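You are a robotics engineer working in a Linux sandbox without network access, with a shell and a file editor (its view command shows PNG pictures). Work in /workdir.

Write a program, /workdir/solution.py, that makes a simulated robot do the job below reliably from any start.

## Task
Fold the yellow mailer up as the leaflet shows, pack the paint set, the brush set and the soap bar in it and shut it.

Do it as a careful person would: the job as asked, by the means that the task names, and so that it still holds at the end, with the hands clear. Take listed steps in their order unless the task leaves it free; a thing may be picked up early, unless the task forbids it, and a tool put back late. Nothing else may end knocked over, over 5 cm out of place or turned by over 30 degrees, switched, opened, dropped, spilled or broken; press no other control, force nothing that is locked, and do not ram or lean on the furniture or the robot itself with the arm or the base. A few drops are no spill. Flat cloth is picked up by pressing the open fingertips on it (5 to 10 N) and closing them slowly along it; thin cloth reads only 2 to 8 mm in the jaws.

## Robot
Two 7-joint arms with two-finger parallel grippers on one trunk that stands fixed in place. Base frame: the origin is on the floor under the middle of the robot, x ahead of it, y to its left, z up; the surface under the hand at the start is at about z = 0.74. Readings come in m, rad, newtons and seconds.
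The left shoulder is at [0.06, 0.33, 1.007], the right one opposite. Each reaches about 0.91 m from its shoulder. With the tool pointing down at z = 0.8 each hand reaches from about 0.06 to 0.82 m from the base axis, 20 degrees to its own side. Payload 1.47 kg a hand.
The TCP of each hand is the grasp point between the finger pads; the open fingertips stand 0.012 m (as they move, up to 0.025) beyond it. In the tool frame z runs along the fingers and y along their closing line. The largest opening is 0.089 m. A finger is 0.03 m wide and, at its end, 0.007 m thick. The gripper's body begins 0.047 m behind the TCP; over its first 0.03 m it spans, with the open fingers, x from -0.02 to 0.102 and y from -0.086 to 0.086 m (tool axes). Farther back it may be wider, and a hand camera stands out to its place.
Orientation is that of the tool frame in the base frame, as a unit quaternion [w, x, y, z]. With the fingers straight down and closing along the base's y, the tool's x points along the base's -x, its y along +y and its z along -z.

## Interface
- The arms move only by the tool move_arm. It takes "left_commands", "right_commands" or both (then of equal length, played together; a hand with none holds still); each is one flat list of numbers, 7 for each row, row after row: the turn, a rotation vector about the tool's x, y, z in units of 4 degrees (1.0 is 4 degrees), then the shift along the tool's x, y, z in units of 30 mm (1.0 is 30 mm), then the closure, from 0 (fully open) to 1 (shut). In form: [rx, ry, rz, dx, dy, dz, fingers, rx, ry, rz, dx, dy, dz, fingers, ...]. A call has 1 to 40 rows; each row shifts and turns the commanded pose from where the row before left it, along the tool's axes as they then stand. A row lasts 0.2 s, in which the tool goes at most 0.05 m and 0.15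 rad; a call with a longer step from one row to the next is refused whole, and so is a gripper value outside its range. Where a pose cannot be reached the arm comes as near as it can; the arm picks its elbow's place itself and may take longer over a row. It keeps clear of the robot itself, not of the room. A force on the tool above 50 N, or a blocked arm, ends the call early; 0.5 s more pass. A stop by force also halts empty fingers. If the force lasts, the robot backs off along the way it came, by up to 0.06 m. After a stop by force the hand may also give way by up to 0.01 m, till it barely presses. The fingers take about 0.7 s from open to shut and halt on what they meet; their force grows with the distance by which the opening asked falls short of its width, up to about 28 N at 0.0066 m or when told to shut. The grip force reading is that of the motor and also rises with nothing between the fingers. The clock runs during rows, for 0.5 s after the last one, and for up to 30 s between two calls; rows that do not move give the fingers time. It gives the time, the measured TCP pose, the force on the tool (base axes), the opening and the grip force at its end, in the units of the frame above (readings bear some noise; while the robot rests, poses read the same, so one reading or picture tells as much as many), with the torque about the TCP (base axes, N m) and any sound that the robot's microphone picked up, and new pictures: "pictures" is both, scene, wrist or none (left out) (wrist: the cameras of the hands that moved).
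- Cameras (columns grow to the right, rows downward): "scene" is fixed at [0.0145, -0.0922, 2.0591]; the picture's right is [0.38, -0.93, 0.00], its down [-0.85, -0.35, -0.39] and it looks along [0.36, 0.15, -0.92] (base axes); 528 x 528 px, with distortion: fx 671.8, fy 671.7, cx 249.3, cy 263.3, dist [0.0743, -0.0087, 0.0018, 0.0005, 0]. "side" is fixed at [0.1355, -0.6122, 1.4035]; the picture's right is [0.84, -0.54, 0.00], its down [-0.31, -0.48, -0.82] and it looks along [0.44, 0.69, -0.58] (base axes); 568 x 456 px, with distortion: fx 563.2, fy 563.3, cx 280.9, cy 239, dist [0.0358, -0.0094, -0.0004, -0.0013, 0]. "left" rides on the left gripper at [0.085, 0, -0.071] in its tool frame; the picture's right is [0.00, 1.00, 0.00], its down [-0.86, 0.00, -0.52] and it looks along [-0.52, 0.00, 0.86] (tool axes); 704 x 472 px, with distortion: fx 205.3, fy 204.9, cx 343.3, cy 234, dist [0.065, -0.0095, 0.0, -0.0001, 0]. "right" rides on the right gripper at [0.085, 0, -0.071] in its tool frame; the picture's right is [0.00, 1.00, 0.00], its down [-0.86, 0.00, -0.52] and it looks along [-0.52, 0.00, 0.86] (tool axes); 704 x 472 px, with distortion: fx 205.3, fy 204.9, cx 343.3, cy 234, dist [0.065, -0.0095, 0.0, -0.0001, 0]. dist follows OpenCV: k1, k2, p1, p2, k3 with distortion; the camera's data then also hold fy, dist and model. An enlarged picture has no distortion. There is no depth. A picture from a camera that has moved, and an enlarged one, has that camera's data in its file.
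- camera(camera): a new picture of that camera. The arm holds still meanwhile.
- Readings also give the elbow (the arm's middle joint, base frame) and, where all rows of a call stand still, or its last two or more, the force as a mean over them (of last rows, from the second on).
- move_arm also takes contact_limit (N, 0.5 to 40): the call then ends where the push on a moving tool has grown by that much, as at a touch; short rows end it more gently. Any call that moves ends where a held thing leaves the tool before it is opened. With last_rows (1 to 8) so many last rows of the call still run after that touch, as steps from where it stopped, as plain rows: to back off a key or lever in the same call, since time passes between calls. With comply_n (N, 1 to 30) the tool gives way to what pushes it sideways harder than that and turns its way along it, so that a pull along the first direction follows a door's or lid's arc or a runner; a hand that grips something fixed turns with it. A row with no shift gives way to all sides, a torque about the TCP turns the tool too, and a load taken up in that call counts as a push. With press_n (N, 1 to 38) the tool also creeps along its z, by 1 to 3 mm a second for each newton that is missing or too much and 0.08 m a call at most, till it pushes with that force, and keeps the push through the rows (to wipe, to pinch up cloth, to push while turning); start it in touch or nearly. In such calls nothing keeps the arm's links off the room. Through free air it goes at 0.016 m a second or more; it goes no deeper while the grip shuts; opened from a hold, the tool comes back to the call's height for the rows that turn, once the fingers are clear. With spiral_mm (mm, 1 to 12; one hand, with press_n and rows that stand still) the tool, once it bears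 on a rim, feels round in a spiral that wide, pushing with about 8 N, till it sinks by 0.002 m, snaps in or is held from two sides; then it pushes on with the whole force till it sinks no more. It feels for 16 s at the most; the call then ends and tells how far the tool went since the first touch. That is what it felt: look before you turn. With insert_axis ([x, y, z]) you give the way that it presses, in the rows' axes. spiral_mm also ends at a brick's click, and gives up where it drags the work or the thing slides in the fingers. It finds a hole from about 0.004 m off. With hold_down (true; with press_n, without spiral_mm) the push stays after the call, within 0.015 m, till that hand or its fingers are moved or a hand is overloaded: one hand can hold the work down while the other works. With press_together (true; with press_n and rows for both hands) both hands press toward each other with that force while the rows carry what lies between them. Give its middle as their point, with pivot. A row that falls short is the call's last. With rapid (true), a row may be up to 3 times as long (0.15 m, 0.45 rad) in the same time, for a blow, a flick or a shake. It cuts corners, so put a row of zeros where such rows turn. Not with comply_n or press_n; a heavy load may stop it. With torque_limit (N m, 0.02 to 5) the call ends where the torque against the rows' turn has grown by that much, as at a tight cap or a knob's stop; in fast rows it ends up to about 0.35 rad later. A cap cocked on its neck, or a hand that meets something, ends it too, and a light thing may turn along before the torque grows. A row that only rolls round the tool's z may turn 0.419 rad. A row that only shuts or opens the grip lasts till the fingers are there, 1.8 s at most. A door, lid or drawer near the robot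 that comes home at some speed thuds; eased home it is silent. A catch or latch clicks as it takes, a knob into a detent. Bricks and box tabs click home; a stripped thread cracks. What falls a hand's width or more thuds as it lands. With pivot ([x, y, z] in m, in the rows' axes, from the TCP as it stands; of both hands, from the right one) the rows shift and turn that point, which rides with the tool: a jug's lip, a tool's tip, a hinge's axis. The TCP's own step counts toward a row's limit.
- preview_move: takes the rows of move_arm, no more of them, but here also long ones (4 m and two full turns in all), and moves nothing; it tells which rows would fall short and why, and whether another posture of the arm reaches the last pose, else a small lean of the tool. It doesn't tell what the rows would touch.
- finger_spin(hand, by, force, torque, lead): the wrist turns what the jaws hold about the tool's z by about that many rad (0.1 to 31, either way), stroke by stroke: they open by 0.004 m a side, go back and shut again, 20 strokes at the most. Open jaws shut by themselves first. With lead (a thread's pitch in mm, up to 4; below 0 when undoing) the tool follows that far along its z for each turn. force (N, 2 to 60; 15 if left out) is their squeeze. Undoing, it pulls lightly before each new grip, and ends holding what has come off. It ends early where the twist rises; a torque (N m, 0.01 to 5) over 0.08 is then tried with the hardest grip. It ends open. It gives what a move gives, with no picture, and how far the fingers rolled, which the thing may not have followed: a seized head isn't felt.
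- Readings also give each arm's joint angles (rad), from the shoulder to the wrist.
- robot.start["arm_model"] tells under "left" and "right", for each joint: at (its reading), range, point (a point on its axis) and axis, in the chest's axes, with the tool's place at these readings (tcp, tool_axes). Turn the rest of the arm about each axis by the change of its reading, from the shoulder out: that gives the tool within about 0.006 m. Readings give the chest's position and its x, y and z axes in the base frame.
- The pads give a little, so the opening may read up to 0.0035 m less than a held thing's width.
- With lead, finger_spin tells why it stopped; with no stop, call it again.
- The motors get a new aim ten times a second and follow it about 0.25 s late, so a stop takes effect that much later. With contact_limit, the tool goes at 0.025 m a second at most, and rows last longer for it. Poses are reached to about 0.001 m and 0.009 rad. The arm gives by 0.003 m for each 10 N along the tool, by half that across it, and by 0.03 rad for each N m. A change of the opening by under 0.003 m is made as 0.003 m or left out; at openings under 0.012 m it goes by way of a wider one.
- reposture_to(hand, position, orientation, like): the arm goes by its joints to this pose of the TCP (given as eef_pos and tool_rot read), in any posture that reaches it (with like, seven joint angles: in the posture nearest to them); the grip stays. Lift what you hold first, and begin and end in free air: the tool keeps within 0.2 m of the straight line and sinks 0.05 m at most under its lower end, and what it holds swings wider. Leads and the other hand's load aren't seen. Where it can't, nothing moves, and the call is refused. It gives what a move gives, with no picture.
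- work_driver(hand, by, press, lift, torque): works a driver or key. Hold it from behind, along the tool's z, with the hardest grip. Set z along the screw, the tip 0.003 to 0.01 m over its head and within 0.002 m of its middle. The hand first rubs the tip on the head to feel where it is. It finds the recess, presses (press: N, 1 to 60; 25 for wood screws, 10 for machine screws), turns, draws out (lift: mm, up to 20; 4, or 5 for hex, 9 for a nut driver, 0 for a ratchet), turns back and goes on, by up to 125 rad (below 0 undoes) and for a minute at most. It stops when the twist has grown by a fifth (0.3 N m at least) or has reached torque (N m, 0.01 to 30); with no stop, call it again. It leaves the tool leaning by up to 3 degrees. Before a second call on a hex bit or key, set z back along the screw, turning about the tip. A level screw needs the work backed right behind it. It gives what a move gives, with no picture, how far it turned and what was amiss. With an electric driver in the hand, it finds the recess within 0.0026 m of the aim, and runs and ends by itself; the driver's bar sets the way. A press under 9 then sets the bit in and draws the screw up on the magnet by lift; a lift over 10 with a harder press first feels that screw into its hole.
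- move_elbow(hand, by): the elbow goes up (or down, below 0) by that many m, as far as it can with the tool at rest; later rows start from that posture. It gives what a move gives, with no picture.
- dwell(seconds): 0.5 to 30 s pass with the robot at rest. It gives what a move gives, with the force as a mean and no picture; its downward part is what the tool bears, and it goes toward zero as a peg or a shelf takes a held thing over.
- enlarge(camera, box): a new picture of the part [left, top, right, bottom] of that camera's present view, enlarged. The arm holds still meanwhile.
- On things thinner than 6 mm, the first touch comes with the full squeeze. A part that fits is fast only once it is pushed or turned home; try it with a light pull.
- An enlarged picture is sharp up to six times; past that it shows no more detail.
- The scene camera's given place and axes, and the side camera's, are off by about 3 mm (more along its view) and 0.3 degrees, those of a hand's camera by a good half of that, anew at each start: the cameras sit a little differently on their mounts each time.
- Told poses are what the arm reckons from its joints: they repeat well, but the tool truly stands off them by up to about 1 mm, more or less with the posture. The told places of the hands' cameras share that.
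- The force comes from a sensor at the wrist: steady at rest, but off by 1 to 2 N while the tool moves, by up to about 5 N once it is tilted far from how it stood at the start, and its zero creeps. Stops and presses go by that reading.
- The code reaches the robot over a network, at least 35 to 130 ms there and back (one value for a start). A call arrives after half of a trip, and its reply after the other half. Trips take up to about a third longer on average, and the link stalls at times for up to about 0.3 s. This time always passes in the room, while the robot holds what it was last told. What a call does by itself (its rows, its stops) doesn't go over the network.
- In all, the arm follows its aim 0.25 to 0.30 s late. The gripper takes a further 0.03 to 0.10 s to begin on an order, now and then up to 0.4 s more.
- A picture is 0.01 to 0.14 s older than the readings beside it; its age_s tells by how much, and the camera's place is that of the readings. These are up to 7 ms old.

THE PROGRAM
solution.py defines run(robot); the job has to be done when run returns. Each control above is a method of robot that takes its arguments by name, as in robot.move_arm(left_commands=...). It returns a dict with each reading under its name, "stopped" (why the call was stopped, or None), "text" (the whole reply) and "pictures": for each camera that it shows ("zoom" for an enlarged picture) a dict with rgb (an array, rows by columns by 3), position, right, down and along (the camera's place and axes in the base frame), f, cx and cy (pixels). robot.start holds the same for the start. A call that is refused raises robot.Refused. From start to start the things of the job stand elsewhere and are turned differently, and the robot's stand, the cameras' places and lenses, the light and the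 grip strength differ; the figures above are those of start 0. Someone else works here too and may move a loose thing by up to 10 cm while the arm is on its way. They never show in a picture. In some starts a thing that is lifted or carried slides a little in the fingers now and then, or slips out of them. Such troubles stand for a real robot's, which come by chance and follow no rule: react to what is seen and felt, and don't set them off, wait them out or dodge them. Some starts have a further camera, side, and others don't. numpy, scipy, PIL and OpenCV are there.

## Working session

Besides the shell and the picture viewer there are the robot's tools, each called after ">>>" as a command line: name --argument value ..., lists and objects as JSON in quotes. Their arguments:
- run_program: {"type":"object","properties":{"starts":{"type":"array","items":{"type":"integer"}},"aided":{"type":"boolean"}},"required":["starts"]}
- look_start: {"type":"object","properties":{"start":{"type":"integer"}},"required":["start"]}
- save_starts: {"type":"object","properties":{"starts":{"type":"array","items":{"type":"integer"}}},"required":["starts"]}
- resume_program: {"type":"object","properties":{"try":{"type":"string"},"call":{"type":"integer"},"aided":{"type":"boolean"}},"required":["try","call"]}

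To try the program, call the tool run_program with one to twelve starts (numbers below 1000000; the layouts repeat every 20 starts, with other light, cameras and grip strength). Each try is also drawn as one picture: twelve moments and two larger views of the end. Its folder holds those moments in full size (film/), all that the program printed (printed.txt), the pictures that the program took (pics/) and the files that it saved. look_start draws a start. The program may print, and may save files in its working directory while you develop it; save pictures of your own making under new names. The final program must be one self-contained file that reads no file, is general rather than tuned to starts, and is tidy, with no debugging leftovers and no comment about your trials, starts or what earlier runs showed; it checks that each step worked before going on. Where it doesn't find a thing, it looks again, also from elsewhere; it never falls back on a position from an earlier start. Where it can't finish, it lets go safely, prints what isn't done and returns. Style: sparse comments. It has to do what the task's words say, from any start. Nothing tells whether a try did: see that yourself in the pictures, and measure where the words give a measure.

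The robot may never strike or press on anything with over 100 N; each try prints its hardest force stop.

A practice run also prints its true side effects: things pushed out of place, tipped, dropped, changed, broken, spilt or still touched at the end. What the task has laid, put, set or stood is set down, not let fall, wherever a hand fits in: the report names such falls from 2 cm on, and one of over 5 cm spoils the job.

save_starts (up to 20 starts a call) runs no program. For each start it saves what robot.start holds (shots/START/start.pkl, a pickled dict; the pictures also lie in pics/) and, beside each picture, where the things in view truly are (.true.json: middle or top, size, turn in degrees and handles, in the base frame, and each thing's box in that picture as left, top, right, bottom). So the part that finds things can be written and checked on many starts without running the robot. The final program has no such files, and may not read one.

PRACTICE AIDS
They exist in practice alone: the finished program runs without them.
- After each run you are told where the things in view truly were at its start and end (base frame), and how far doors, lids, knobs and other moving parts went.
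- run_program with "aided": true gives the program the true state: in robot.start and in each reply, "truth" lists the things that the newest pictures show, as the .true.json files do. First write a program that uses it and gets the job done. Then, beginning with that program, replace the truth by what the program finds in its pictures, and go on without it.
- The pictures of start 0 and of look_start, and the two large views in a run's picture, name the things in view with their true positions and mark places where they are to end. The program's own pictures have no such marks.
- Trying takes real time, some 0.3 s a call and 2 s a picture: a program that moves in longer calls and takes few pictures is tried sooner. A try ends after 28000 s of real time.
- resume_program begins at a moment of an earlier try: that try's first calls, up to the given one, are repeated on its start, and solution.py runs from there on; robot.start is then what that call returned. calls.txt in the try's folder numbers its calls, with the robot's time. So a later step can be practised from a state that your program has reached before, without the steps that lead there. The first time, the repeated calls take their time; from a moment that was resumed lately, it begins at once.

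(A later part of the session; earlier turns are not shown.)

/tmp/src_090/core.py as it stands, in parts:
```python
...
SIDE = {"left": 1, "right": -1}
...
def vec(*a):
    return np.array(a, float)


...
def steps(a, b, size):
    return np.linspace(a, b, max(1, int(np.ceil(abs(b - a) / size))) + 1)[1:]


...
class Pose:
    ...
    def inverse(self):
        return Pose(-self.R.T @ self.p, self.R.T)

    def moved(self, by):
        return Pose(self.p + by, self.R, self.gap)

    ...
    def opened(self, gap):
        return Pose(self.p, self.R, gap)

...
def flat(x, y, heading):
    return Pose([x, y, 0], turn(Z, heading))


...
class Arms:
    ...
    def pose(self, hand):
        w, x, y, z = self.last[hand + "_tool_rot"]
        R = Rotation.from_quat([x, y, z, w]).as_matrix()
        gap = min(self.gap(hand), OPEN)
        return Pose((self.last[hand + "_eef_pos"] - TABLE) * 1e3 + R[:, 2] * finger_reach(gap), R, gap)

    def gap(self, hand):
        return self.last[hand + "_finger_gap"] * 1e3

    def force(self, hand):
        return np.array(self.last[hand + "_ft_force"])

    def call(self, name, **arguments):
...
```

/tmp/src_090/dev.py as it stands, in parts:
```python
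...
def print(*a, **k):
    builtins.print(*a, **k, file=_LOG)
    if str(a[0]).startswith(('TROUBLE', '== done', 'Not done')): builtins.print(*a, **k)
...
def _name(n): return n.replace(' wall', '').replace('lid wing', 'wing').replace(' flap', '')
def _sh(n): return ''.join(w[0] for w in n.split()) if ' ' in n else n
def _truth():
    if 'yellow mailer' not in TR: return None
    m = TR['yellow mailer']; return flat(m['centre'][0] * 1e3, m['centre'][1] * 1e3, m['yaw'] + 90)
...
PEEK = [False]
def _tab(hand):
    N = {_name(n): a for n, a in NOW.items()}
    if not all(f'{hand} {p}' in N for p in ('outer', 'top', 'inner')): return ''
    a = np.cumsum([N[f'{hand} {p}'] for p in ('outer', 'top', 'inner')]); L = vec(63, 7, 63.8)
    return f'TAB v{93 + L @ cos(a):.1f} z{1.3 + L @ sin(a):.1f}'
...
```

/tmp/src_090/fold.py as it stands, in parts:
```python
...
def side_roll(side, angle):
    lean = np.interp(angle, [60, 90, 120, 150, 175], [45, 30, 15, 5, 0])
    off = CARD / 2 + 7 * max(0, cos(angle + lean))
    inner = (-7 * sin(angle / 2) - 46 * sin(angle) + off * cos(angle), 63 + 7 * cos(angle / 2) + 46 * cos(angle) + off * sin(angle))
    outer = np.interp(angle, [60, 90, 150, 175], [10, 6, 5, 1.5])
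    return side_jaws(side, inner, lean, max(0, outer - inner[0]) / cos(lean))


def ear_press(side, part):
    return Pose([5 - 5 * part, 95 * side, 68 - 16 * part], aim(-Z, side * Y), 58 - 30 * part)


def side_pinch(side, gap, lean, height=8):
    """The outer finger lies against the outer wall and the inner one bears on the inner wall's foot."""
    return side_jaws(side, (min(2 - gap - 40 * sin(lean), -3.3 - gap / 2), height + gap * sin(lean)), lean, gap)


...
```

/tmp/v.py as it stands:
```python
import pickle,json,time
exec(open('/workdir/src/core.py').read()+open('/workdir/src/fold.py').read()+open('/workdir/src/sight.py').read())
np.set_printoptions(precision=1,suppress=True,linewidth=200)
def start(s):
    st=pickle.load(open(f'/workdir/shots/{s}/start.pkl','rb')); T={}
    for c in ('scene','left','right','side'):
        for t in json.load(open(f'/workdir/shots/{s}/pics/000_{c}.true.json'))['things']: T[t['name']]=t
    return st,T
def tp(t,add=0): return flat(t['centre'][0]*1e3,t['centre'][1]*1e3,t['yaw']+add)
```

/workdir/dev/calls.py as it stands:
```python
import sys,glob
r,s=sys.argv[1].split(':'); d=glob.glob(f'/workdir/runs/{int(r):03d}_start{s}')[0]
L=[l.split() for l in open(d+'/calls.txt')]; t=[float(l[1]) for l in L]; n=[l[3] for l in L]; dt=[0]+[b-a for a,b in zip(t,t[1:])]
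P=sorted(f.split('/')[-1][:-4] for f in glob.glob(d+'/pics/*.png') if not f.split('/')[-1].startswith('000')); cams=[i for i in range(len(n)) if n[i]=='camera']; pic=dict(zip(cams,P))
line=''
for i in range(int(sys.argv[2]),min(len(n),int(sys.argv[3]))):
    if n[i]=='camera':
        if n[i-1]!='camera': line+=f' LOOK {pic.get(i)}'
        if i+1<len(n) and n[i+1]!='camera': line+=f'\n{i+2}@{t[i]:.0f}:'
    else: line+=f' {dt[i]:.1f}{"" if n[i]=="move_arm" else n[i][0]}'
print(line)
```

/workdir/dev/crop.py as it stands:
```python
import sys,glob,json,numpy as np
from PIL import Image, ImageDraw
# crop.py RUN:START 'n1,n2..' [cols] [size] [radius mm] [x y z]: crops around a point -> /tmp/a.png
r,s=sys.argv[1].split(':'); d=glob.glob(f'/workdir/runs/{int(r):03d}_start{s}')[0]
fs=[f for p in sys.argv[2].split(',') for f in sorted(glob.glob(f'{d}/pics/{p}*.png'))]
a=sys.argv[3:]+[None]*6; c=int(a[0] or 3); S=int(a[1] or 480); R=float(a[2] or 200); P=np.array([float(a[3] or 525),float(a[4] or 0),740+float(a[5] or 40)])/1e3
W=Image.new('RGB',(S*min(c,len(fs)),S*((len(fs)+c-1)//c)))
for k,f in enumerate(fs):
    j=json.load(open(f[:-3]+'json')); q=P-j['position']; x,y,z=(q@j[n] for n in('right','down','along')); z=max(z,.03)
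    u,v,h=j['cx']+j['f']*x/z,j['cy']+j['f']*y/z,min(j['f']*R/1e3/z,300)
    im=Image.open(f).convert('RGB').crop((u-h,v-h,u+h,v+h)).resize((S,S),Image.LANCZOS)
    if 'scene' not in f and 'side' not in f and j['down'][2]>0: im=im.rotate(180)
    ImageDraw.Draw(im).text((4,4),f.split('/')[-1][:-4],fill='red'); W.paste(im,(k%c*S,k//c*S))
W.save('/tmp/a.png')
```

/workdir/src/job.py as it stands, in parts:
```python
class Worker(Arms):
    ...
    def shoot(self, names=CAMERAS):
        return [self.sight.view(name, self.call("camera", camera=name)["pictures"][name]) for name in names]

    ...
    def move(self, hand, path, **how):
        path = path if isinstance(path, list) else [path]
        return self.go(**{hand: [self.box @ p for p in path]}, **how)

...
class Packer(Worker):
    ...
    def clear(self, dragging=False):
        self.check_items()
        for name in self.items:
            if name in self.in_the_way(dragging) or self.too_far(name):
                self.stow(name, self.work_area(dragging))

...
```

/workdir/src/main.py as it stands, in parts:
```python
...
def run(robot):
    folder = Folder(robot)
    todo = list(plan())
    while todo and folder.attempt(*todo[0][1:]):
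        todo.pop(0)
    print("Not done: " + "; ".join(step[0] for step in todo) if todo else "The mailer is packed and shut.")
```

```bash
cd /workdir && for d in runs/090_*; do echo "$(basename $d | cut -c10-): $(awk '/== 10 /,/== done/' $d/log.txt | grep -E '^  look' | sed -E 's/.*look #[0-9]+ ([0-9.]+) \[([^]]*)\] err (\[[^]]*\]).*(lid:[0-9/]+)(.*)/\1 \4/' | cut -c1-60 | tr '\n' '|')"; awk '/== 11 /,/== done/' $d/log.txt | grep -E '^   (tuck|in|shut)' | sed -E 's/ #[0-9]+ l \[[^]]*\] g[0-9.]+//; s/ r \[[^]]*\] g[0-9.]+ F\[[^]]*\]//' | tr -s ' ' | tr '\n' '|' | cut -c1-260; echo; done
```

```text
25:   look #370 0.93 [522.1  -1.5   0.4] err [ 1.1 -1.5 -0.6]  l|  look #385 0.91 [523.2  -3.    0.7] err [ 0.2 -1.  -0.3]  l|0.93 lid:38|0.94 lid:43|  look #435 0.87 [523.8  -3.3   0.8] err [-0.2 -1.3 -0.2]  l|
 tuck F[-3.5 0.1 3.2] [524. -2. 1.] lw:87.9 lid:47.0 rw:87.9 tuck:116.7 | in F[-1. 0.3 3.1] [524. -2. 1.] lw:88.6 lid:72.1 rw:88.6 tuck:101.2 | shut F[-0.2 0.6 4.1] [524. -2. 1.] lid:90.3 rw:89.0 tuck:89.3 |

41:   look #427 0.89 [523.3   0.6   0.2] err [ 2.3 -1.4  0.2]  l|  look #442 0.92 [527.4   0.3   1.1] err [ 1.4 -0.7  0.1]  l|0.89 lid:36|0.90 lid:43|  look #492 0.90 [528.    0.6   0.9] err [ 2.  -0.4 -0.1]  l|
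 tuck F[-3.5 0.1 3.5] [526. 1. 1.] lw:87.9 lid:46.9 rw:87.9 tuck:115.0 | in F[0. 0.2 3.7] [526. 1. 1.] lw:88.6 lid:71.8 rw:88.6 tuck:101.7 | shut F[0.5 0.6 3.3] [526. 1. 1.] lid:91.0 rw:89.0 tuck:88.6 |

60:   look #369 0.96 [521.2  -1.3   0.2] err [ 0.2 -0.3  0.2]  l|  look #384 0.93 [522.9  -2.5   0.1] err [-0.1 -1.5 -0.9]  l|0.94 lid:37|0.95 lid:43|  look #434 0.94 [523.4  -1.3   0.8] err [ 0.4 -0.3 -0.2]  l|
 tuck F[-3.9 0.6 2. ] [523. -1. 1.] lw:87.9 lid:47.1 rw:87.9 tuck:116.4 | in F[-1.5 -0.7 2.6] [523. -1. 1.] lw:88.6 lid:71.8 rw:88.6 tuck:101.6 | shut F[-0.3 0.3 2.8] [523. -1. 1.] lid:91.0 rw:89.0 tuck:88.6 |

61:   look #464 0.89 [522.6  -2.2   0.1] err [ 0.6 -2.2  0.1]  l|  look #479 0.92 [524.7  -5.    0.7] err [ 0.7 -1.  -0.3]  l|0.84 lid:37|0.89 lid:43|  look #529 0.90 [526.5  -4.6   1.5] err [ 1.5 -0.6  0.5]  l|
 tuck F[-3.7 -0.5 2.8] [525. -4. 1.] lw:87.8 lid:46.9 rw:88.3 tuck:113.7 | in F[-1. -0.9 4.6] [525. -4. 1.] lw:88.6 lid:72.0 rw:88.9 tuck:101.3 | shut F[ 0.4 -0.1 3.6] [525. -4. 1.] lid:91.0 rw:89.1 tuck:88.6 |

63:   look #370 0.92 [523.1  -2.3   0.1] err [ 1.1 -0.3  0.1]  l|  look #385 0.92 [524.5  -4.4  -0.3] err [-0.5 -0.4 -0.3]  l|0.90 lid:36|0.93 lid:43|  look #435 0.94 [526.8  -2.8  -0.3] err [ 0.8  0.2 -0.3]  l|
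 tuck F[-3.7 -0.2 3.6] [525. -3. 0.] lw:87.8 lid:46.6 rw:87.9 tuck:115.5 | in F[-0.3 0.9 4.1] [526. -3. 0.] lw:88.6 lid:72.0 rw:88.7 tuck:101.2 | shut F[-0.7 1.4 4.3] [526. -3. 0.] front:89.2 lfe:89.5 lw:89.0 lt:92.7 rbe:89.6 rfe:89.6 ri:89.4 rw:89.1 ro:90.0 r

64:   look #406 0.95 [522.3  -1.5   0.5] err [ 1.3 -2.5 -0.5]  l|  look #421 0.93 [524.2  -3.3  -0.3] err [ 0.2 -1.3 -0.3]  l|0.85 lid:37|0.92 lid:42|  look #471 0.94 [525.8  -3.7   0.4] err [ 0.8 -2.7  0.4]  l|
 tuck F[-2.7 0.8 2.3] [525. -1. 0.] lw:87.9 lid:47.2 rw:88.3 tuck:114.8 | in F[-1. 0.2 3.1] [525. -1. 0.] lw:88.6 lid:72.4 rw:88.9 tuck:101.5 | shut F[0. 1.3 3.2] [525. -1. 0.] lid:90.7 rw:89.1 tuck:88.9 |

65:   look #387 0.94 [522.8  -0.6   0.4] err [ 1.8 -0.6  0.4]  l|  look #402 0.87 [523.6  -0.9   0.9] err [-0.4  0.1  0.9]  l|0.93 lid:37|0.93 lid:43|  look #452 0.92 [525.    0.1   0.9] err [ 1.   0.1 -0.1]  l|
 tuck F[-4.2 0. 1.2] [524. 0. 1.] lw:87.8 lid:46.5 rw:88.2 tuck:113.5 | in F[-2.1 -0.1 2. ] [524. 0. 1.] lw:88.6 lid:72.0 rw:88.8 tuck:101.0 | shut F[0.6 0.2 2. ] [524. 0. 1.] lw:89.0 lid:90.4 rw:89.1 tuck:89.2 |

67:   look #384 0.94 [523.   -1.8   0.4] err [1.  1.2 0.4]  lt:9|  look #399 0.92 [525.5  -1.6  -0.1] err [ 1.5  0.4 -0.1]  l|0.90 lid:37|0.95 lid:44|  look #449 0.91 [526.3  -0.9   0. ] err [1.3 1.1 0. ]  li:8|
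 tuck F[-2.5 -0.4 2.7] [525. -2. 0.] lw:87.9 lid:47.1 rw:87.9 tuck:116.1 | in F[-0.7 0.2 3.5] [525. -2. 0.] lw:88.6 lid:72.7 rw:88.7 tuck:101.2 | shut F[0.5 0.9 4.3] [525. -2. 0.] lw:89.0 lid:91.0 rw:89.1 tuck:88.6 |

69:   look #418 0.94 [521.   -0.5   0.8] err [ 1.   0.5 -0.2]  l|  look #433 0.94 [523.    0.4   0.7] err [-0.   0.4 -0.3]  l|0.96 lid:38|0.94 lid:44|  look #483 0.96 [523.9   1.    0.3] err [ 0.9  1.  -0.7]  l|
 tuck F[-2.8 -0.7 3.2] [523. 0. 1.] lw:87.9 lid:47.4 rw:88.3 tuck:116.0 | in F[-0.9 0.5 3.4] [523. 0. 1.] lw:88.6 lid:72.5 rw:88.9 tuck:101.7 | shut F[0.1 0.8 3.8] [523. 0. 1.] front:89.2 lfe:89.5 lw:89.0 lt:93.0 rbe:89.8 rfe:89.8 ri:87.2 rw:89.1 ro:90.2 rt:92

71:   look #372 0.95 [521.8  -2.9   0.3] err [-0.2 -1.9  0.3]  l|  look #387 0.88 [523.4  -6.9  -0.1] err [ 0.4 -2.9 -0.1]  l|0.94 lid:37|0.95 lid:42|  look #437 0.95 [524.   -6.1  -0.4] err [ 1.  -2.1 -0.4]  l|
 tuck F[-3. 0.5 2.2] [524. -4. 0.] lw:87.8 lid:46.2 rw:87.9 tuck:114.2 | in F[-0.2 1. 3.1] [524. -4. 0.] lw:88.5 lid:71.4 rw:88.8 tuck:101.2 | shut F[0.2 1. 2.7] [524. -4. 0.] lid:90.2 rw:89.1 tuck:89.4 |

77:   look #438 0.78 [524.   -0.4   0.6] err [ 3.  -0.4 -0.4]  l|  look #453 0.86 [526.8  -0.3   0.4] err [2.8 0.7 0.4]  li:8|0.78 lid:37|0.90 lid:42|  look #503 0.94 [527.6  -0.3   0.4] err [ 2.6 -0.3  0.4]  l|
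 tuck F[-3. -0.1 3.4] [525. 0. 0.] lw:87.9 lid:47.7 rw:87.9 tuck:116.7 | in F[ 0.4 -1.1 4.1] [525. 0. 0.] lw:88.5 lid:71.0 rw:88.8 tuck:101.5 | shut F[0.7 0.1 3.2] [525. 0. 0.] lid:90.9 rw:89.1 tuck:88.7 |

86:   look #442 0.78 [523.   -0.5   0.7] err [ 2.   0.5 -0.3]  l|  look #457 0.93 [527.5  -0.1   0.1] err [1.5 0.9 0.1]  li:8|0.85 lid:36|0.90 lid:43|  look #507 0.95 [528.2   0.7   0.4] err [2.2 0.7 0.4]  li:8|
 tuck F[-3. -0.4 2.1] [526. 0. 0.] lw:87.8 lid:46.7 rw:87.9 tuck:118.0 | in F[-1.5 1. 3. ] [526. 0. 0.] lw:88.6 lid:70.6 rw:88.7 tuck:104.1 | shut F[-0.3 1.4 4. ] [526. 0. 0.] lid:91.0 rw:89.1 tuck:88.6 |
```

```bash
cd /workdir; python3 dev/calls.py 90:69 200 240 | head; cat /tmp/i.py | head -40; python3 - <<'E'
import subprocess
from PIL import Image
subprocess.run("python3 dev/crop.py 79:69 '234,247,248,305' 4 400 170 540 0 40".split(' ',0),shell=True); a=Image.open('/tmp/a.png').copy(); a.save('/tmp/a1.png')
E
```

```text
 LOOK 229_scene
204@415: 4.5 LOOK 233_scene
208@420: 1.1 1.2 2.0 0.8 3.2 1.8 2.0 1.2 1.2 1.4 LOOK 246_scene
221@436: 1.1 1.8 1.0 1.2 1.0 1.4 5.7r 1.4 4.8 3.7 LOOK 260_scene
234@460: 1.6 2.2 1.0 1.0 1.0 1.0 LOOK 269_scene
exec(open('/tmp/v.py').read())
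from PIL import Image
def pic(run,n):
    d=json.load(open(f'/workdir/runs/{run}/pics/{n}.json')); d={k:(np.array(v) if isinstance(v,list) else v) for k,v in d.items()}
    d['rgb']=np.array(Image.open(f'/workdir/runs/{run}/pics/{n}.png').convert('RGB')); return d
def sight(run,call):
    S=Sight(); _,S.drift,S.trust,S.cloth=pickle.load(open(f'/workdir/runs/{run}/state_{call:03d}.pkl','rb')); return S
```

```bash
cd /workdir && python3 dev/crop.py 90:69 '233,246,247,260' 4 400 170 540 0 40 && python3 -c "
from PIL import Image
a=Image.open('/tmp/a1.png'); b=Image.open('/tmp/a.png'); W=Image.new('RGB',(1600,800)); W.paste(a,(0,0)); W.paste(b,(0,400)); W.save('/tmp/a.png')"
```

```text
(no output)
```

View /tmp/a.png

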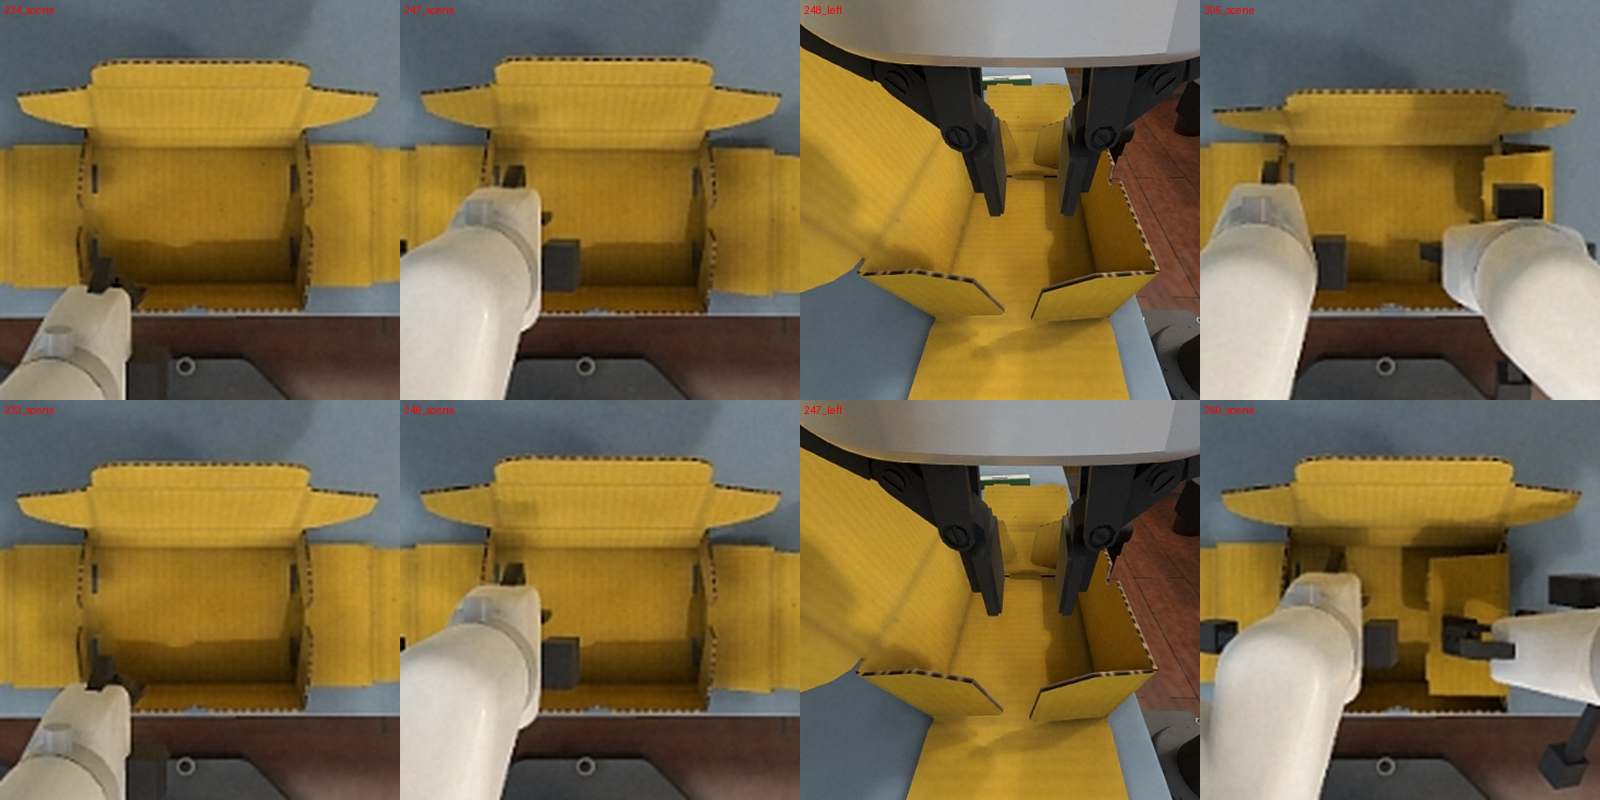

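```bash
cd /workdir && (cat /tmp/built.py; cat <<'E'
def trial(A):
    PEEK[0] = True; A.box = flat(520, 0, 0); A.items = {}; A.packed = {}
    print(A.last['text'][:600])
    NOW.clear(); A.shoot(); A.box = _truth()
    print(' '.join(f'{_sh(_name(n))}:{a:.1f}' for n, a in sorted(NOW.items())))
    for h in SIDE: print(h, (A.box.inverse() @ A.pose(h)).p, A.gap(h), A.force(h), np.array(A.last[h + '_joint angles']))
    print(A.box.p, A.box.heading, _tab('left'), _tab('right'))
    for b in ([170, 130, 370, 330],): A.call('enlarge', camera='scene', box=b)
E
) | ./mk
```

```text
(no output)
```

>>> resume_program --try "079_start69" --call 239 --aided true

```text
start 69: the program ran to its end; ended at 482 s after 4 calls; force stops 0; side effects: kit box left front ear is still touched; kit box left back ear is still touched; kit box right side is still touched; kit box right inner is still touched; kit box left dust is still touched; picture: runs/091_start69/film.png
truly, at the start (base frame, m): yellow mailer middle [0.59, 0.009, 0.741], turned -129.0 degrees; paint set middle [0.59, 0.293, 0.749], turned 24.0 degrees; yellow mailer inside top [0.593, 0.007, 0.743], turned -129.0 degrees; brush set middle [0.58, -0.431, 0.748], turned 9.0 degrees; soap bar middle [0.772, 0.337, 0.749], turned 107.0 degrees; yellow mailer right inner wall middle [0.467, -0.141, 0.741], turned to 0.0 degrees (shut 90.0, open 0.0); yellow mailer right wall top middle [0.489, -0.114, 0.741], turned to 0.0 degrees (shut 90.0, open 0.0); yellow mailer right front ear middle [0.445, -0.023, 0.741], turned to -0.0 degrees (shut 90.0, open 0.0); yellow mailer front wall middle [0.519, 0.068, 0.741], turned to 0.0 degrees (shut 90.0, open 0.0); yellow mailer right outer wall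 middle [0.511, -0.087, 0.741], turned to 0.0 degrees (shut 90.0, open 0.0); yellow mailer left front ear middle [0.594, 0.158, 0.741], turned to -0.0 degrees (shut 90.0, open 0.0); yellow mailer right back ear middle [0.587, -0.14, 0.741], turned to 0.0 degrees (shut 90.0, open 0.0); yellow mailer left outer wall middle [0.67, 0.106, 0.741], turned to 0.0 degrees (shut 90.0, open 0.0); yellow mailer left wall top middle [0.692, 0.133, 0.741], turned to 0.0 degrees (shut 90.0, open 0.0); yellow mailer left inner wall middle [0.714, 0.159, 0.741], turned to 0.0 degrees (shut 90.0, open 0.0); yellow mailer back wall middle [0.662, -0.05, 0.741], turned to -0.0 degrees (shut 90.0, open 0.0)
truly, at the end (base frame, m): yellow mailer middle [0.519, -0.003, 0.741], turned -90.0 degrees; paint set middle [0.525, 0.41, 0.749], turned 0.0 degrees; yellow mailer inside top [0.523, -0.003, 0.743], turned -90.0 degrees; brush set middle [0.58, -0.431, 0.748], turned 9.0 degrees; soap bar middle [0.521, 0.51, 0.749], turned 180.0 degrees; yellow mailer right inner wall middle [0.519, -0.078, 0.774], turned to 60.6 degrees (shut 90.0, open 0.0); yellow mailer right outer wall middle [0.519, -0.096, 0.773], turned to 90.1 degrees (shut 90.0, open 0.0); yellow mailer right front ear middle [0.485, -0.093, 0.771], turned to 89.7 degrees (shut 90.0, open 0.0); yellow mailer right wall top middle [0.519, -0.092, 0.804], turned to 98.8 degrees (shut 90.0, open 0.0); yellow mailer right back ear middle [0.553, -0.093, 0.772], turned to 89.7 degrees (shut 90.0, open 0.0); yellow mailer left back ear middle [0.554, 0.09, 0.772], turned to 84.3 degrees (shut 90.0, open 0.0); yellow mailer left front ear middle [0.485, 0.091, 0.771], turned to 81.9 degrees (shut 90.0, open 0.0); yellow mailer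 left outer wall middle [0.519, 0.122, 0.742], turned to 0.3 degrees (shut 90.0, open 0.0); yellow mailer left lid wing middle [0.585, 0.103, 0.865], turned to 0.2 degrees (shut 90.0, open 0.0); yellow mailer left wall top middle [0.519, 0.157, 0.742], turned to -0.0 degrees (shut 90.0, open 0.0); yellow mailer front wall middle [0.458, -0.002, 0.773], turned to 90.9 degrees (shut 90.0, open 0.0)
truly, parts that move: yellow mailer right inner wall turns from 90 (shut) to 0 (open) degrees: 0 at the start, 0 to 60.6 on the way, 60.6 at the end; yellow mailer right wall top turns from 90 (shut) to 0 (open) degrees: 0 at the start, -0.1 to 98.9 on the way, 98.8 at the end; yellow mailer right front ear turns from 90 (shut) to 0 (open) degrees: -0 at the start, -0.6 to 149.8 on the way, 89.7 at the end; yellow mailer front wall turns from 90 (shut) to 0 (open) degrees: 0 at the start, 0 to 134.6 on the way, 90.9 at the end; yellow mailer right outer wall turns from 90 (shut) to 0 (open) degrees: 0 at the start, 0 to 92.8 on the way, 90.1 at the end; yellow mailer left front ear turns from 90 (shut) to 0 (open) degrees: -0 at the start, -0.6 to 148.5 on the way, 81.9 at the end; yellow mailer right back ear turns from 90 (shut) to 0 (open) degrees: 0 at the start, -1.3 to 151.8 on the way, 89.7 at the end; yellow mailer left outer wall turns from 90 (shut) to 0 (open) degrees: 0 at the start, 0 to 0.8 on the way, 0.3 at the end
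```

>>> resume_program --try "079_start77" --call 294 --aided true

```text
start 77: the program ran to its end; ended at 591 s after 4 calls; force stops 0; side effects: kit box is still touched; kit box left inner is still touched; picture: runs/092_start77/film.png
truly, at the start (base frame, m): yellow mailer middle [0.474, 0.013, 0.741], turned -60.0 degrees; paint set middle [0.462, 0.258, 0.749], turned 58.0 degrees; yellow mailer inside top [0.477, 0.015, 0.743], turned -60.0 degrees; brush set middle [0.459, -0.476, 0.748], turned -21.0 degrees; soap bar middle [0.602, 0.367, 0.749], turned 167.0 degrees; yellow mailer right inner wall middle [0.571, -0.155, 0.741], turned to 0.0 degrees (shut 90.0, open 0.0); yellow mailer right wall top middle [0.554, -0.125, 0.741], turned to 0.0 degrees (shut 90.0, open 0.0); yellow mailer right outer wall middle [0.536, -0.095, 0.741], turned to 0.0 degrees (shut 90.0, open 0.0); yellow mailer right front ear middle [0.453, -0.135, 0.741], turned to -0.0 degrees (shut 90.0, open 0.0); yellow mailer right back ear middle [0.612, -0.043, 0.741], turned to 0.0 degrees (shut 90.0, open 0.0); yellow mailer left wall top middle [0.394, 0.151, 0.741], turned to 0.0 degrees (shut 90.0, open 0.0); yellow mailer left inner wall middle [0.376, 0.181, 0.741], turned to 0.0 degrees (shut 90.0, open 0.0); yellow mailer left outer wall middle [0.411, 0.121, 0.741], turned to 0.0 degrees (shut 90.0, open 0.0); yellow mailer left back ear middle [0.494, 0.16, 0.741], turned to 0.0 degrees (shut 90.0, open 0.0); yellow mailer left front ear middle [0.336, 0.068, 0.741], turned to -0.0 degrees (shut 90.0, open 0.0); yellow mailer right lid wing middle [0.687, 0.015, 0.741], turned to 0.0 degrees (shut 90.0, open 0.0)
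truly, at the end (base frame, m): yellow mailer middle [0.52, 0.002, 0.741], turned -90.0 degrees; paint set middle [0.52, 0.504, 0.749], turned 0.0 degrees; yellow mailer inside top [0.524, 0.002, 0.743], turned -90.0 degrees; brush set middle [0.459, -0.476, 0.748], turned -21.0 degrees; soap bar middle [0.521, 0.41, 0.749], turned -180.0 degrees; yellow mailer left wall top middle [0.519, 0.091, 0.804], turned to 99.4 degrees (shut 90.0, open 0.0); yellow mailer left inner wall middle [0.519, 0.067, 0.78], turned to 39.0 degrees (shut 90.0, open 0.0); yellow mailer left outer wall middle [0.519, 0.095, 0.773], turned to 90.3 degrees (shut 90.0, open 0.0); yellow mailer left front ear middle [0.484, 0.092, 0.773], turned to 89.9 degrees (shut 90.0, open 0.0); yellow mailer left back ear middle [0.554, 0.092, 0.772], turned to 89.9 degrees (shut 90.0, open 0.0); yellow mailer right inner wall middle [0.52, -0.085, 0.773], turned to 87.9 degrees (shut 90.0, open 0.0); yellow mailer right outer wall middle [0.52, -0.092, 0.773], turned to 89.6 degrees (shut 90.0, open 0.0); yellow mailer right front ear middle [0.485, -0.089, 0.773], turned to 89.5 degrees (shut 90.0, open 0.0); yellow mailer right wall top middle [0.52, -0.089, 0.804], turned to 91.4 degrees (shut 90.0, open 0.0); yellow mailer right back ear middle [0.554, -0.088, 0.772], turned to 89.5 degrees (shut 90.0, open 0.0); yellow mailer front wall middle [0.457, 0.002, 0.773], turned to 88.3 degrees (shut 90.0, open 0.0)
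truly, parts that move: yellow mailer right inner wall turns from 90 (shut) to 0 (open) degrees: 0 at the start, 0 to 109.1 on the way, 87.9 at the end; yellow mailer right wall top turns from 90 (shut) to 0 (open) degrees: 0 at the start, -0.1 to 98.1 on the way, 91.4 at the end; yellow mailer right outer wall turns from 90 (shut) to 0 (open) degrees: 0 at the start, 0 to 92.7 on the way, 89.6 at the end; yellow mailer right front ear turns from 90 (shut) to 0 (open) degrees: -0 at the start, -0.6 to 149.7 on the way, 89.5 at the end; yellow mailer right back ear turns from 90 (shut) to 0 (open) degrees: 0 at the start, -1.2 to 150.9 on the way, 89.5 at the end; yellow mailer left wall top turns from 90 (shut) to 0 (open) degrees: 0 at the start, -0.1 to 99.4 on the way, 99.4 at the end; yellow mailer left inner wall turns from 90 (shut) to 0 (open) degrees: 0 at the start, 0 to 39 on the way, 39 at the end; yellow mailer left outer wall turns from 90 (shut) to 0 (open) degrees: 0 at the start, 0 to 90.3 on the way, 90.3 at the end
```

```bash
cd /workdir; cat runs/091_start69/log.txt; echo; cat runs/092_start77/log.txt; ls runs/092_start77/pics runs/091_start69/pics | head -40
```

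```text
clock: 481.2
left_eef_pos: [0.5198, 0.0921, 0.8117]
left_tool_rot: [0.003, 0.709, 0.705, 0.003]
left_ft_force: [0.2, 0.1, 5.7]
left_torque: [0.04, -0.03, -0.02]
left_finger_gap: 0.0296
left_grip_force: 0.1
left_joint angles: [0.457, 0.367, 0.023, 2.047, -0.017, 0.721, 2.058]
left_elbow: [0.1981, 0.261, 1.2619]
right_eef_pos: [0.5126, -0.0823, 0.7736]
right_tool_rot: [-0.001, 0.002, 0.999, -0.043]
right_ft_force: [-0.4, -0.8, 1.7]
right_torque: [0.08, 0.02, 0.04]
right_finger_gap: 0.0328
right_grip_force: 2.4
right_joint angles: [-0.398, 0.827, 1.056, 1.941, -0.949, 1.026, -1.997]
right_elbow: 
front:90.9 lbe:84.3 lfe:81.9 lw:0.2 lo:0.3 lt:-0.0 rbe:89.7 rfe:89.7 ri:60.6 ro:90.1 rt:98.8
left [ 1.  95.1 47. ] 29.6 [0.2 0.1 5.7] [ 0.5  0.4  0.   2.  -0.   0.7  2.1]
right [ -6.5 -81.4   9.2] 32.800000000000004 [-0.4 -0.8  1.7] [-0.4  0.8  1.1  1.9 -0.9  1.  -2. ]
[519.  -3.   0.] 0.0  TAB v63.6 z3.5

clock: 590.3
left_eef_pos: [0.5145, 0.0815, 0.7918]
left_tool_rot: [0.002, -0.001, 0.998, -0.06]
left_ft_force: [-0.1, -1.0, 2.0]
left_torque: [-0.07, -0.09, 0.02]
left_finger_gap: 0.04
left_grip_force: 0.3
left_joint angles: [-0.599, 0.846, 1.166, 2.039, -0.915, 0.866, -2.082]
left_elbow: [0.2798, 0.421, 1.1859]
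right_eef_pos: [0.5147, -0.0402, 0.7691]
right_tool_rot: [-0.058, 0.705, -0.705, -0.059]
right_ft_force: [-3.7, -2.6, 15.9]
right_torque: [-0.26, 0.36, 0.0]
right_finger_gap: 0.0312
right_grip_force: 3.2
right_joint angles: [0.394, 0.487, 0.143, 2.042, 0.152, 0.541, 1.962]
right_elbow
front:88.3 lbe:89.9 lfe:89.9 li:39.0 lo:90.3 lt:99.4 rbe:89.5 rfe:89.5 ri:87.9 ro:89.6 rt:91.4
left [-5.4 76.6 28.1] 40.0 [-0.1 -1.   2. ] [-0.6  0.8  1.2  2.  -0.9  0.9 -2.1]
right [ -5.3 -38.1   4.8] 31.2 [-3.7 -2.6 15.9] [0.4 0.5 0.1 2.  0.2 0.5 2. ]
[520.   2.   0.] 0.0 TAB v43.7 z15.2 TAB v85.2 z0.4
runs/091_start69/pics:
278_scene.json
278_scene.png
279_left.json
279_left.png
280_right.json
280_right.png
281_zoom.json
281_zoom.png

runs/092_start77/pics:
339_scene.json
339_scene.png
340_left.json
340_left.png
341_right.json
341_right.png
342_zoom.json
342_zoom.png
```

```bash
cd /workdir; ls runs/079_start69/film runs/079_start77/film; python3 -c "
from PIL import Image
import glob
f=glob.glob('runs/079_start69/film/*'); print(Image.open(f[0]).size)"; python3 dev/crop.py 79:69 '305,306,307,315,316,317,319,320' 4 400 130 520 -60 40
```

```text
runs/079_start69/film:
00_0s.png
01_52s.png
02_112s.png
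03_158s.png
04_297s.png
05_381s.png
06_498s.png
07_603s.png
08_772s.png
09_851s.png
10_945s.png
11_973s.png

runs/079_start77/film:
00_0s.png
01_91s.png
02_159s.png
03_341s.png
04_467s.png
05_595s.png
06_742s.png
07_874s.png
08_1036s.png
09_1187s.png
10_1247s.png
11_1419s.png
(640, 400)
```

View /tmp/a.png

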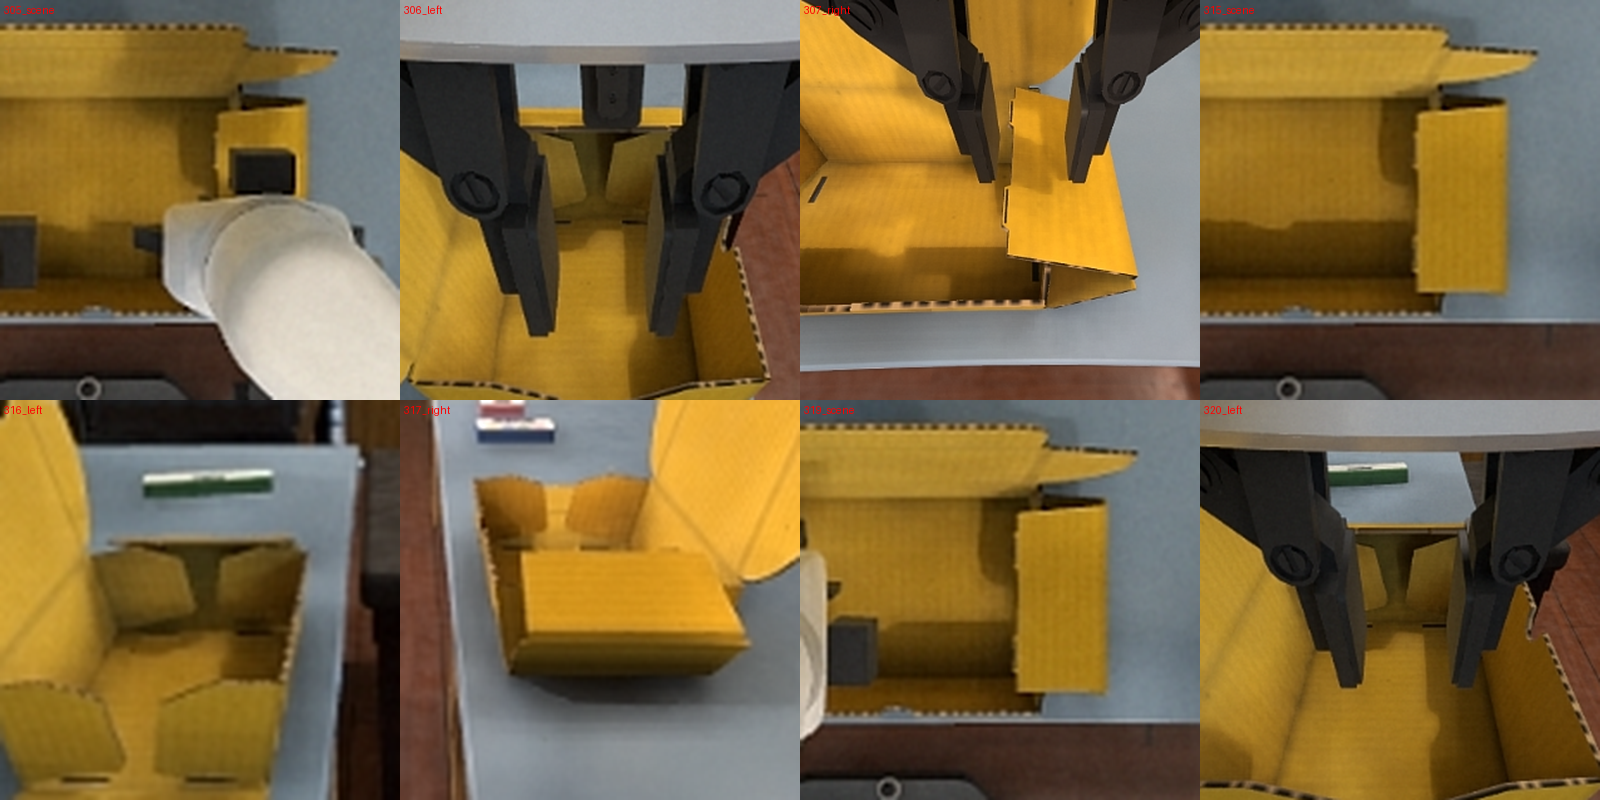

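```bash
cd /workdir && python3 -c "
from PIL import Image
fs=['runs/079_start69/film/06_498s.png','runs/079_start69/film/08_772s.png','runs/079_start77/film/05_595s.png','runs/079_start77/film/06_742s.png']
W=Image.new('RGB',(1600,1000))
for k,f in enumerate(fs):
    im=Image.open(f).convert('RGB'); W.paste(im.resize((800,500),Image.LANCZOS),(k%2*800,k//2*500))
W.save('/tmp/a.png')"
```

```text
(no output)
```

View /tmp/a.png

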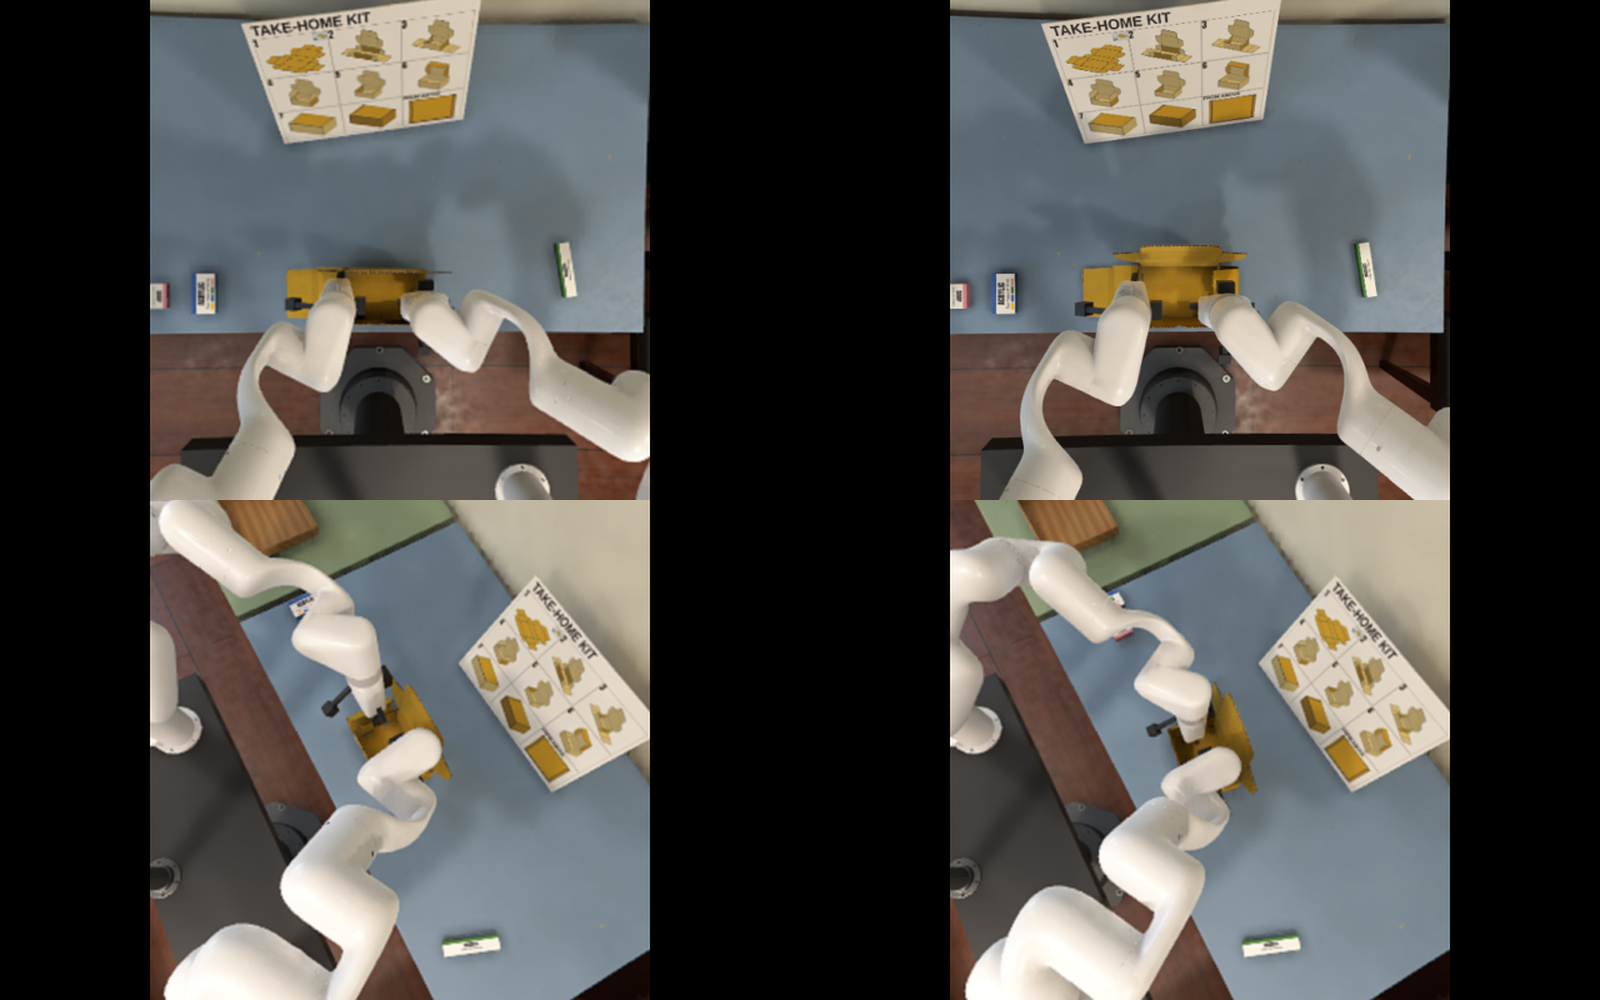

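```bash
cd /workdir && cat >> /tmp/built.py <<'E'
def walls(A, tag, *cams):
    NOW.clear(); TR.clear(); A.shoot(); N = {_name(n): a for n, a in NOW.items()}; t = _truth() or A.box
    w = [(TR[n]['centre'][0] * 1e3 - t.p[0] - 61.5) for n in ('left lid wing', 'right lid wing') if n in TR]
    print('  ', tag, *[f"{h[0]} aim{(A.box.inverse() @ A.aimed[h]).p} at{(A.box.inverse() @ A.pose(h)).p} g{A.gap(h):.1f} F{A.force(h)}" for h in cams], 'back~%.1f' % (90 - np.mean(w) / 2.16) if w else '',
          *[f'{_sh(k)}:{N[k]:.1f}' for k in N if re.search('^front|^back|ear|(%s) (top|inner|outer)' % (cams[-1] if cams else 'x'), k)], vec(*t.p[:2], t.heading))
E
(cat /tmp/built.py; cat <<'E'
def trial(A):
    A.items = {}; A.packed = {}; A.box = flat(519.3, -2, 0); hand, holder, side = 'right', 'left', -1
    A.aimed[holder] = A.pose(holder).opened(28); A.aimed[hand] = A.box @ side_pinch(side, 33, -5)
    walls(A, 'start', holder, hand)
    for du in (0, 3):
        A.move(hand, [side_roll(side, a) for a in steps(155, 85, 10)], speed=40)
        A.move(holder, ear_press(1, 0).moved(vec(du, 0, 12)), speed=40); walls(A, 'off', holder)
        A.move(holder, [ear_press(1, t).moved(X * du) for t in np.linspace(0, 1, 6)], speed=15, rest=1); walls(A, 'in', holder)
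        A.move(hand, [side_roll(side, a) for a in steps(85, 155, 10)] + [side_pinch(side, 33, -5)], speed=40); walls(A, 'low', holder, hand)
        for dz in (2, 4, 6, 8, 10, 7, 5, 3):
            A.move(holder, ear_press(1, 1).moved(vec(du, 0, -dz)), speed=20, rest=1); walls(A, f'du{du} dz{dz}', holder)
E
) | ./mk
```

```text
(no output)
```

>>> resume_program --try "079_start69" --call 239 --aided true

```text
start 69: the program ran to its end; ended at 526 s after 95 calls; force stops 0; side effects: kit box left front ear is still touched; kit box left back ear is still touched; kit box right inner is still touched; kit box left dust is still touched; picture: runs/093_start69/film.png
truly, at the start (base frame, m): yellow mailer middle [0.59, 0.009, 0.741], turned -129.0 degrees; paint set middle [0.59, 0.293, 0.749], turned 24.0 degrees; yellow mailer inside top [0.593, 0.007, 0.743], turned -129.0 degrees; brush set middle [0.58, -0.431, 0.748], turned 9.0 degrees; soap bar middle [0.772, 0.337, 0.749], turned 107.0 degrees; yellow mailer right inner wall middle [0.467, -0.141, 0.741], turned to 0.0 degrees (shut 90.0, open 0.0); yellow mailer right wall top middle [0.489, -0.114, 0.741], turned to 0.0 degrees (shut 90.0, open 0.0); yellow mailer right front ear middle [0.445, -0.023, 0.741], turned to -0.0 degrees (shut 90.0, open 0.0); yellow mailer front wall middle [0.519, 0.068, 0.741], turned to 0.0 degrees (shut 90.0, open 0.0); yellow mailer right outer wall middle [0.511, -0.087, 0.741], turned to 0.0 degrees (shut 90.0, open 0.0); yellow mailer left front ear middle [0.594, 0.158, 0.741], turned to -0.0 degrees (shut 90.0, open 0.0); yellow mailer right back ear middle [0.587, -0.14, 0.741], turned to 0.0 degrees (shut 90.0, open 0.0); yellow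 mailer left outer wall middle [0.67, 0.106, 0.741], turned to 0.0 degrees (shut 90.0, open 0.0); yellow mailer left wall top middle [0.692, 0.133, 0.741], turned to 0.0 degrees (shut 90.0, open 0.0); yellow mailer left inner wall middle [0.714, 0.159, 0.741], turned to 0.0 degrees (shut 90.0, open 0.0); yellow mailer back wall middle [0.662, -0.05, 0.741], turned to -0.0 degrees (shut 90.0, open 0.0)
truly, at the end (base frame, m): yellow mailer middle [0.521, 0.0, 0.742], turned -90.0 degrees; paint set middle [0.525, 0.41, 0.749], turned 0.0 degrees; yellow mailer inside top [0.525, 0.001, 0.743], turned -90.0 degrees; brush set middle [0.58, -0.431, 0.748], turned 9.0 degrees; soap bar middle [0.521, 0.51, 0.749], turned 180.0 degrees; yellow mailer right inner wall middle [0.521, -0.078, 0.777], turned to 86.4 degrees (shut 90.0, open 0.0); yellow mailer right outer wall middle [0.521, -0.094, 0.773], turned to 88.7 degrees (shut 90.0, open 0.0); yellow mailer right front ear middle [0.485, -0.09, 0.773], turned to 89.4 degrees (shut 90.0, open 0.0); yellow mailer right wall top middle [0.521, -0.091, 0.805], turned to 77.0 degrees (shut 90.0, open 0.0); yellow mailer left back ear middle [0.555, 0.094, 0.772], turned to 82.8 degrees (shut 90.0, open 0.0); yellow mailer left front ear middle [0.484, 0.097, 0.773], turned to 75.7 degrees (shut 90.0, open 0.0); yellow mailer left outer wall middle [0.52, 0.125, 0.742], turned to 0.6 degrees (shut 90.0, open 0.0); yellow mailer left lid wing middle [0.588, 0.106, 0.865], turned to -0.2 degrees (shut 90.0, open 0.0); yellow mailer left wall top middle [0.52, 0.16, 0.742], turned to -0.0 degrees (shut 90.0, open 0.0); yellow mailer front wall middle [0.457, 0.0, 0.773], turned to 87.0 degrees (shut 90.0, open 0.0); yellow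 mailer back wall middle [0.582, 0.001, 0.773], turned to 89.5 degrees (shut 90.0, open 0.0)
truly, parts that move: yellow mailer right inner wall turns from 90 (shut) to 0 (open) degrees: 0 at the start, 0 to 100.7 on the way, 86.4 at the end; yellow mailer right wall top turns from 90 (shut) to 0 (open) degrees: 0 at the start, 0 to 98.8 on the way, 77 at the end; yellow mailer right front ear turns from 90 (shut) to 0 (open) degrees: -0 at the start, -0 to 89.5 on the way, 89.4 at the end; yellow mailer front wall turns from 90 (shut) to 0 (open) degrees: 0 at the start, 0 to 91.2 on the way, 87 at the end; yellow mailer right outer wall turns from 90 (shut) to 0 (open) degrees: 0 at the start, 0 to 90.1 on the way, 88.7 at the end; yellow mailer left front ear turns from 90 (shut) to 0 (open) degrees: -0 at the start, -0 to 81.9 on the way, 75.7 at the end; yellow mailer right back ear turns from 90 (shut) to 0 (open) degrees: 0 at the start, 0 to 89.5 on the way, 89.5 at the end; yellow mailer left outer wall turns from 90 (shut) to 0 (open) degrees: 0 at the start, 0 to 1 on the way, 0.6 at the end
```

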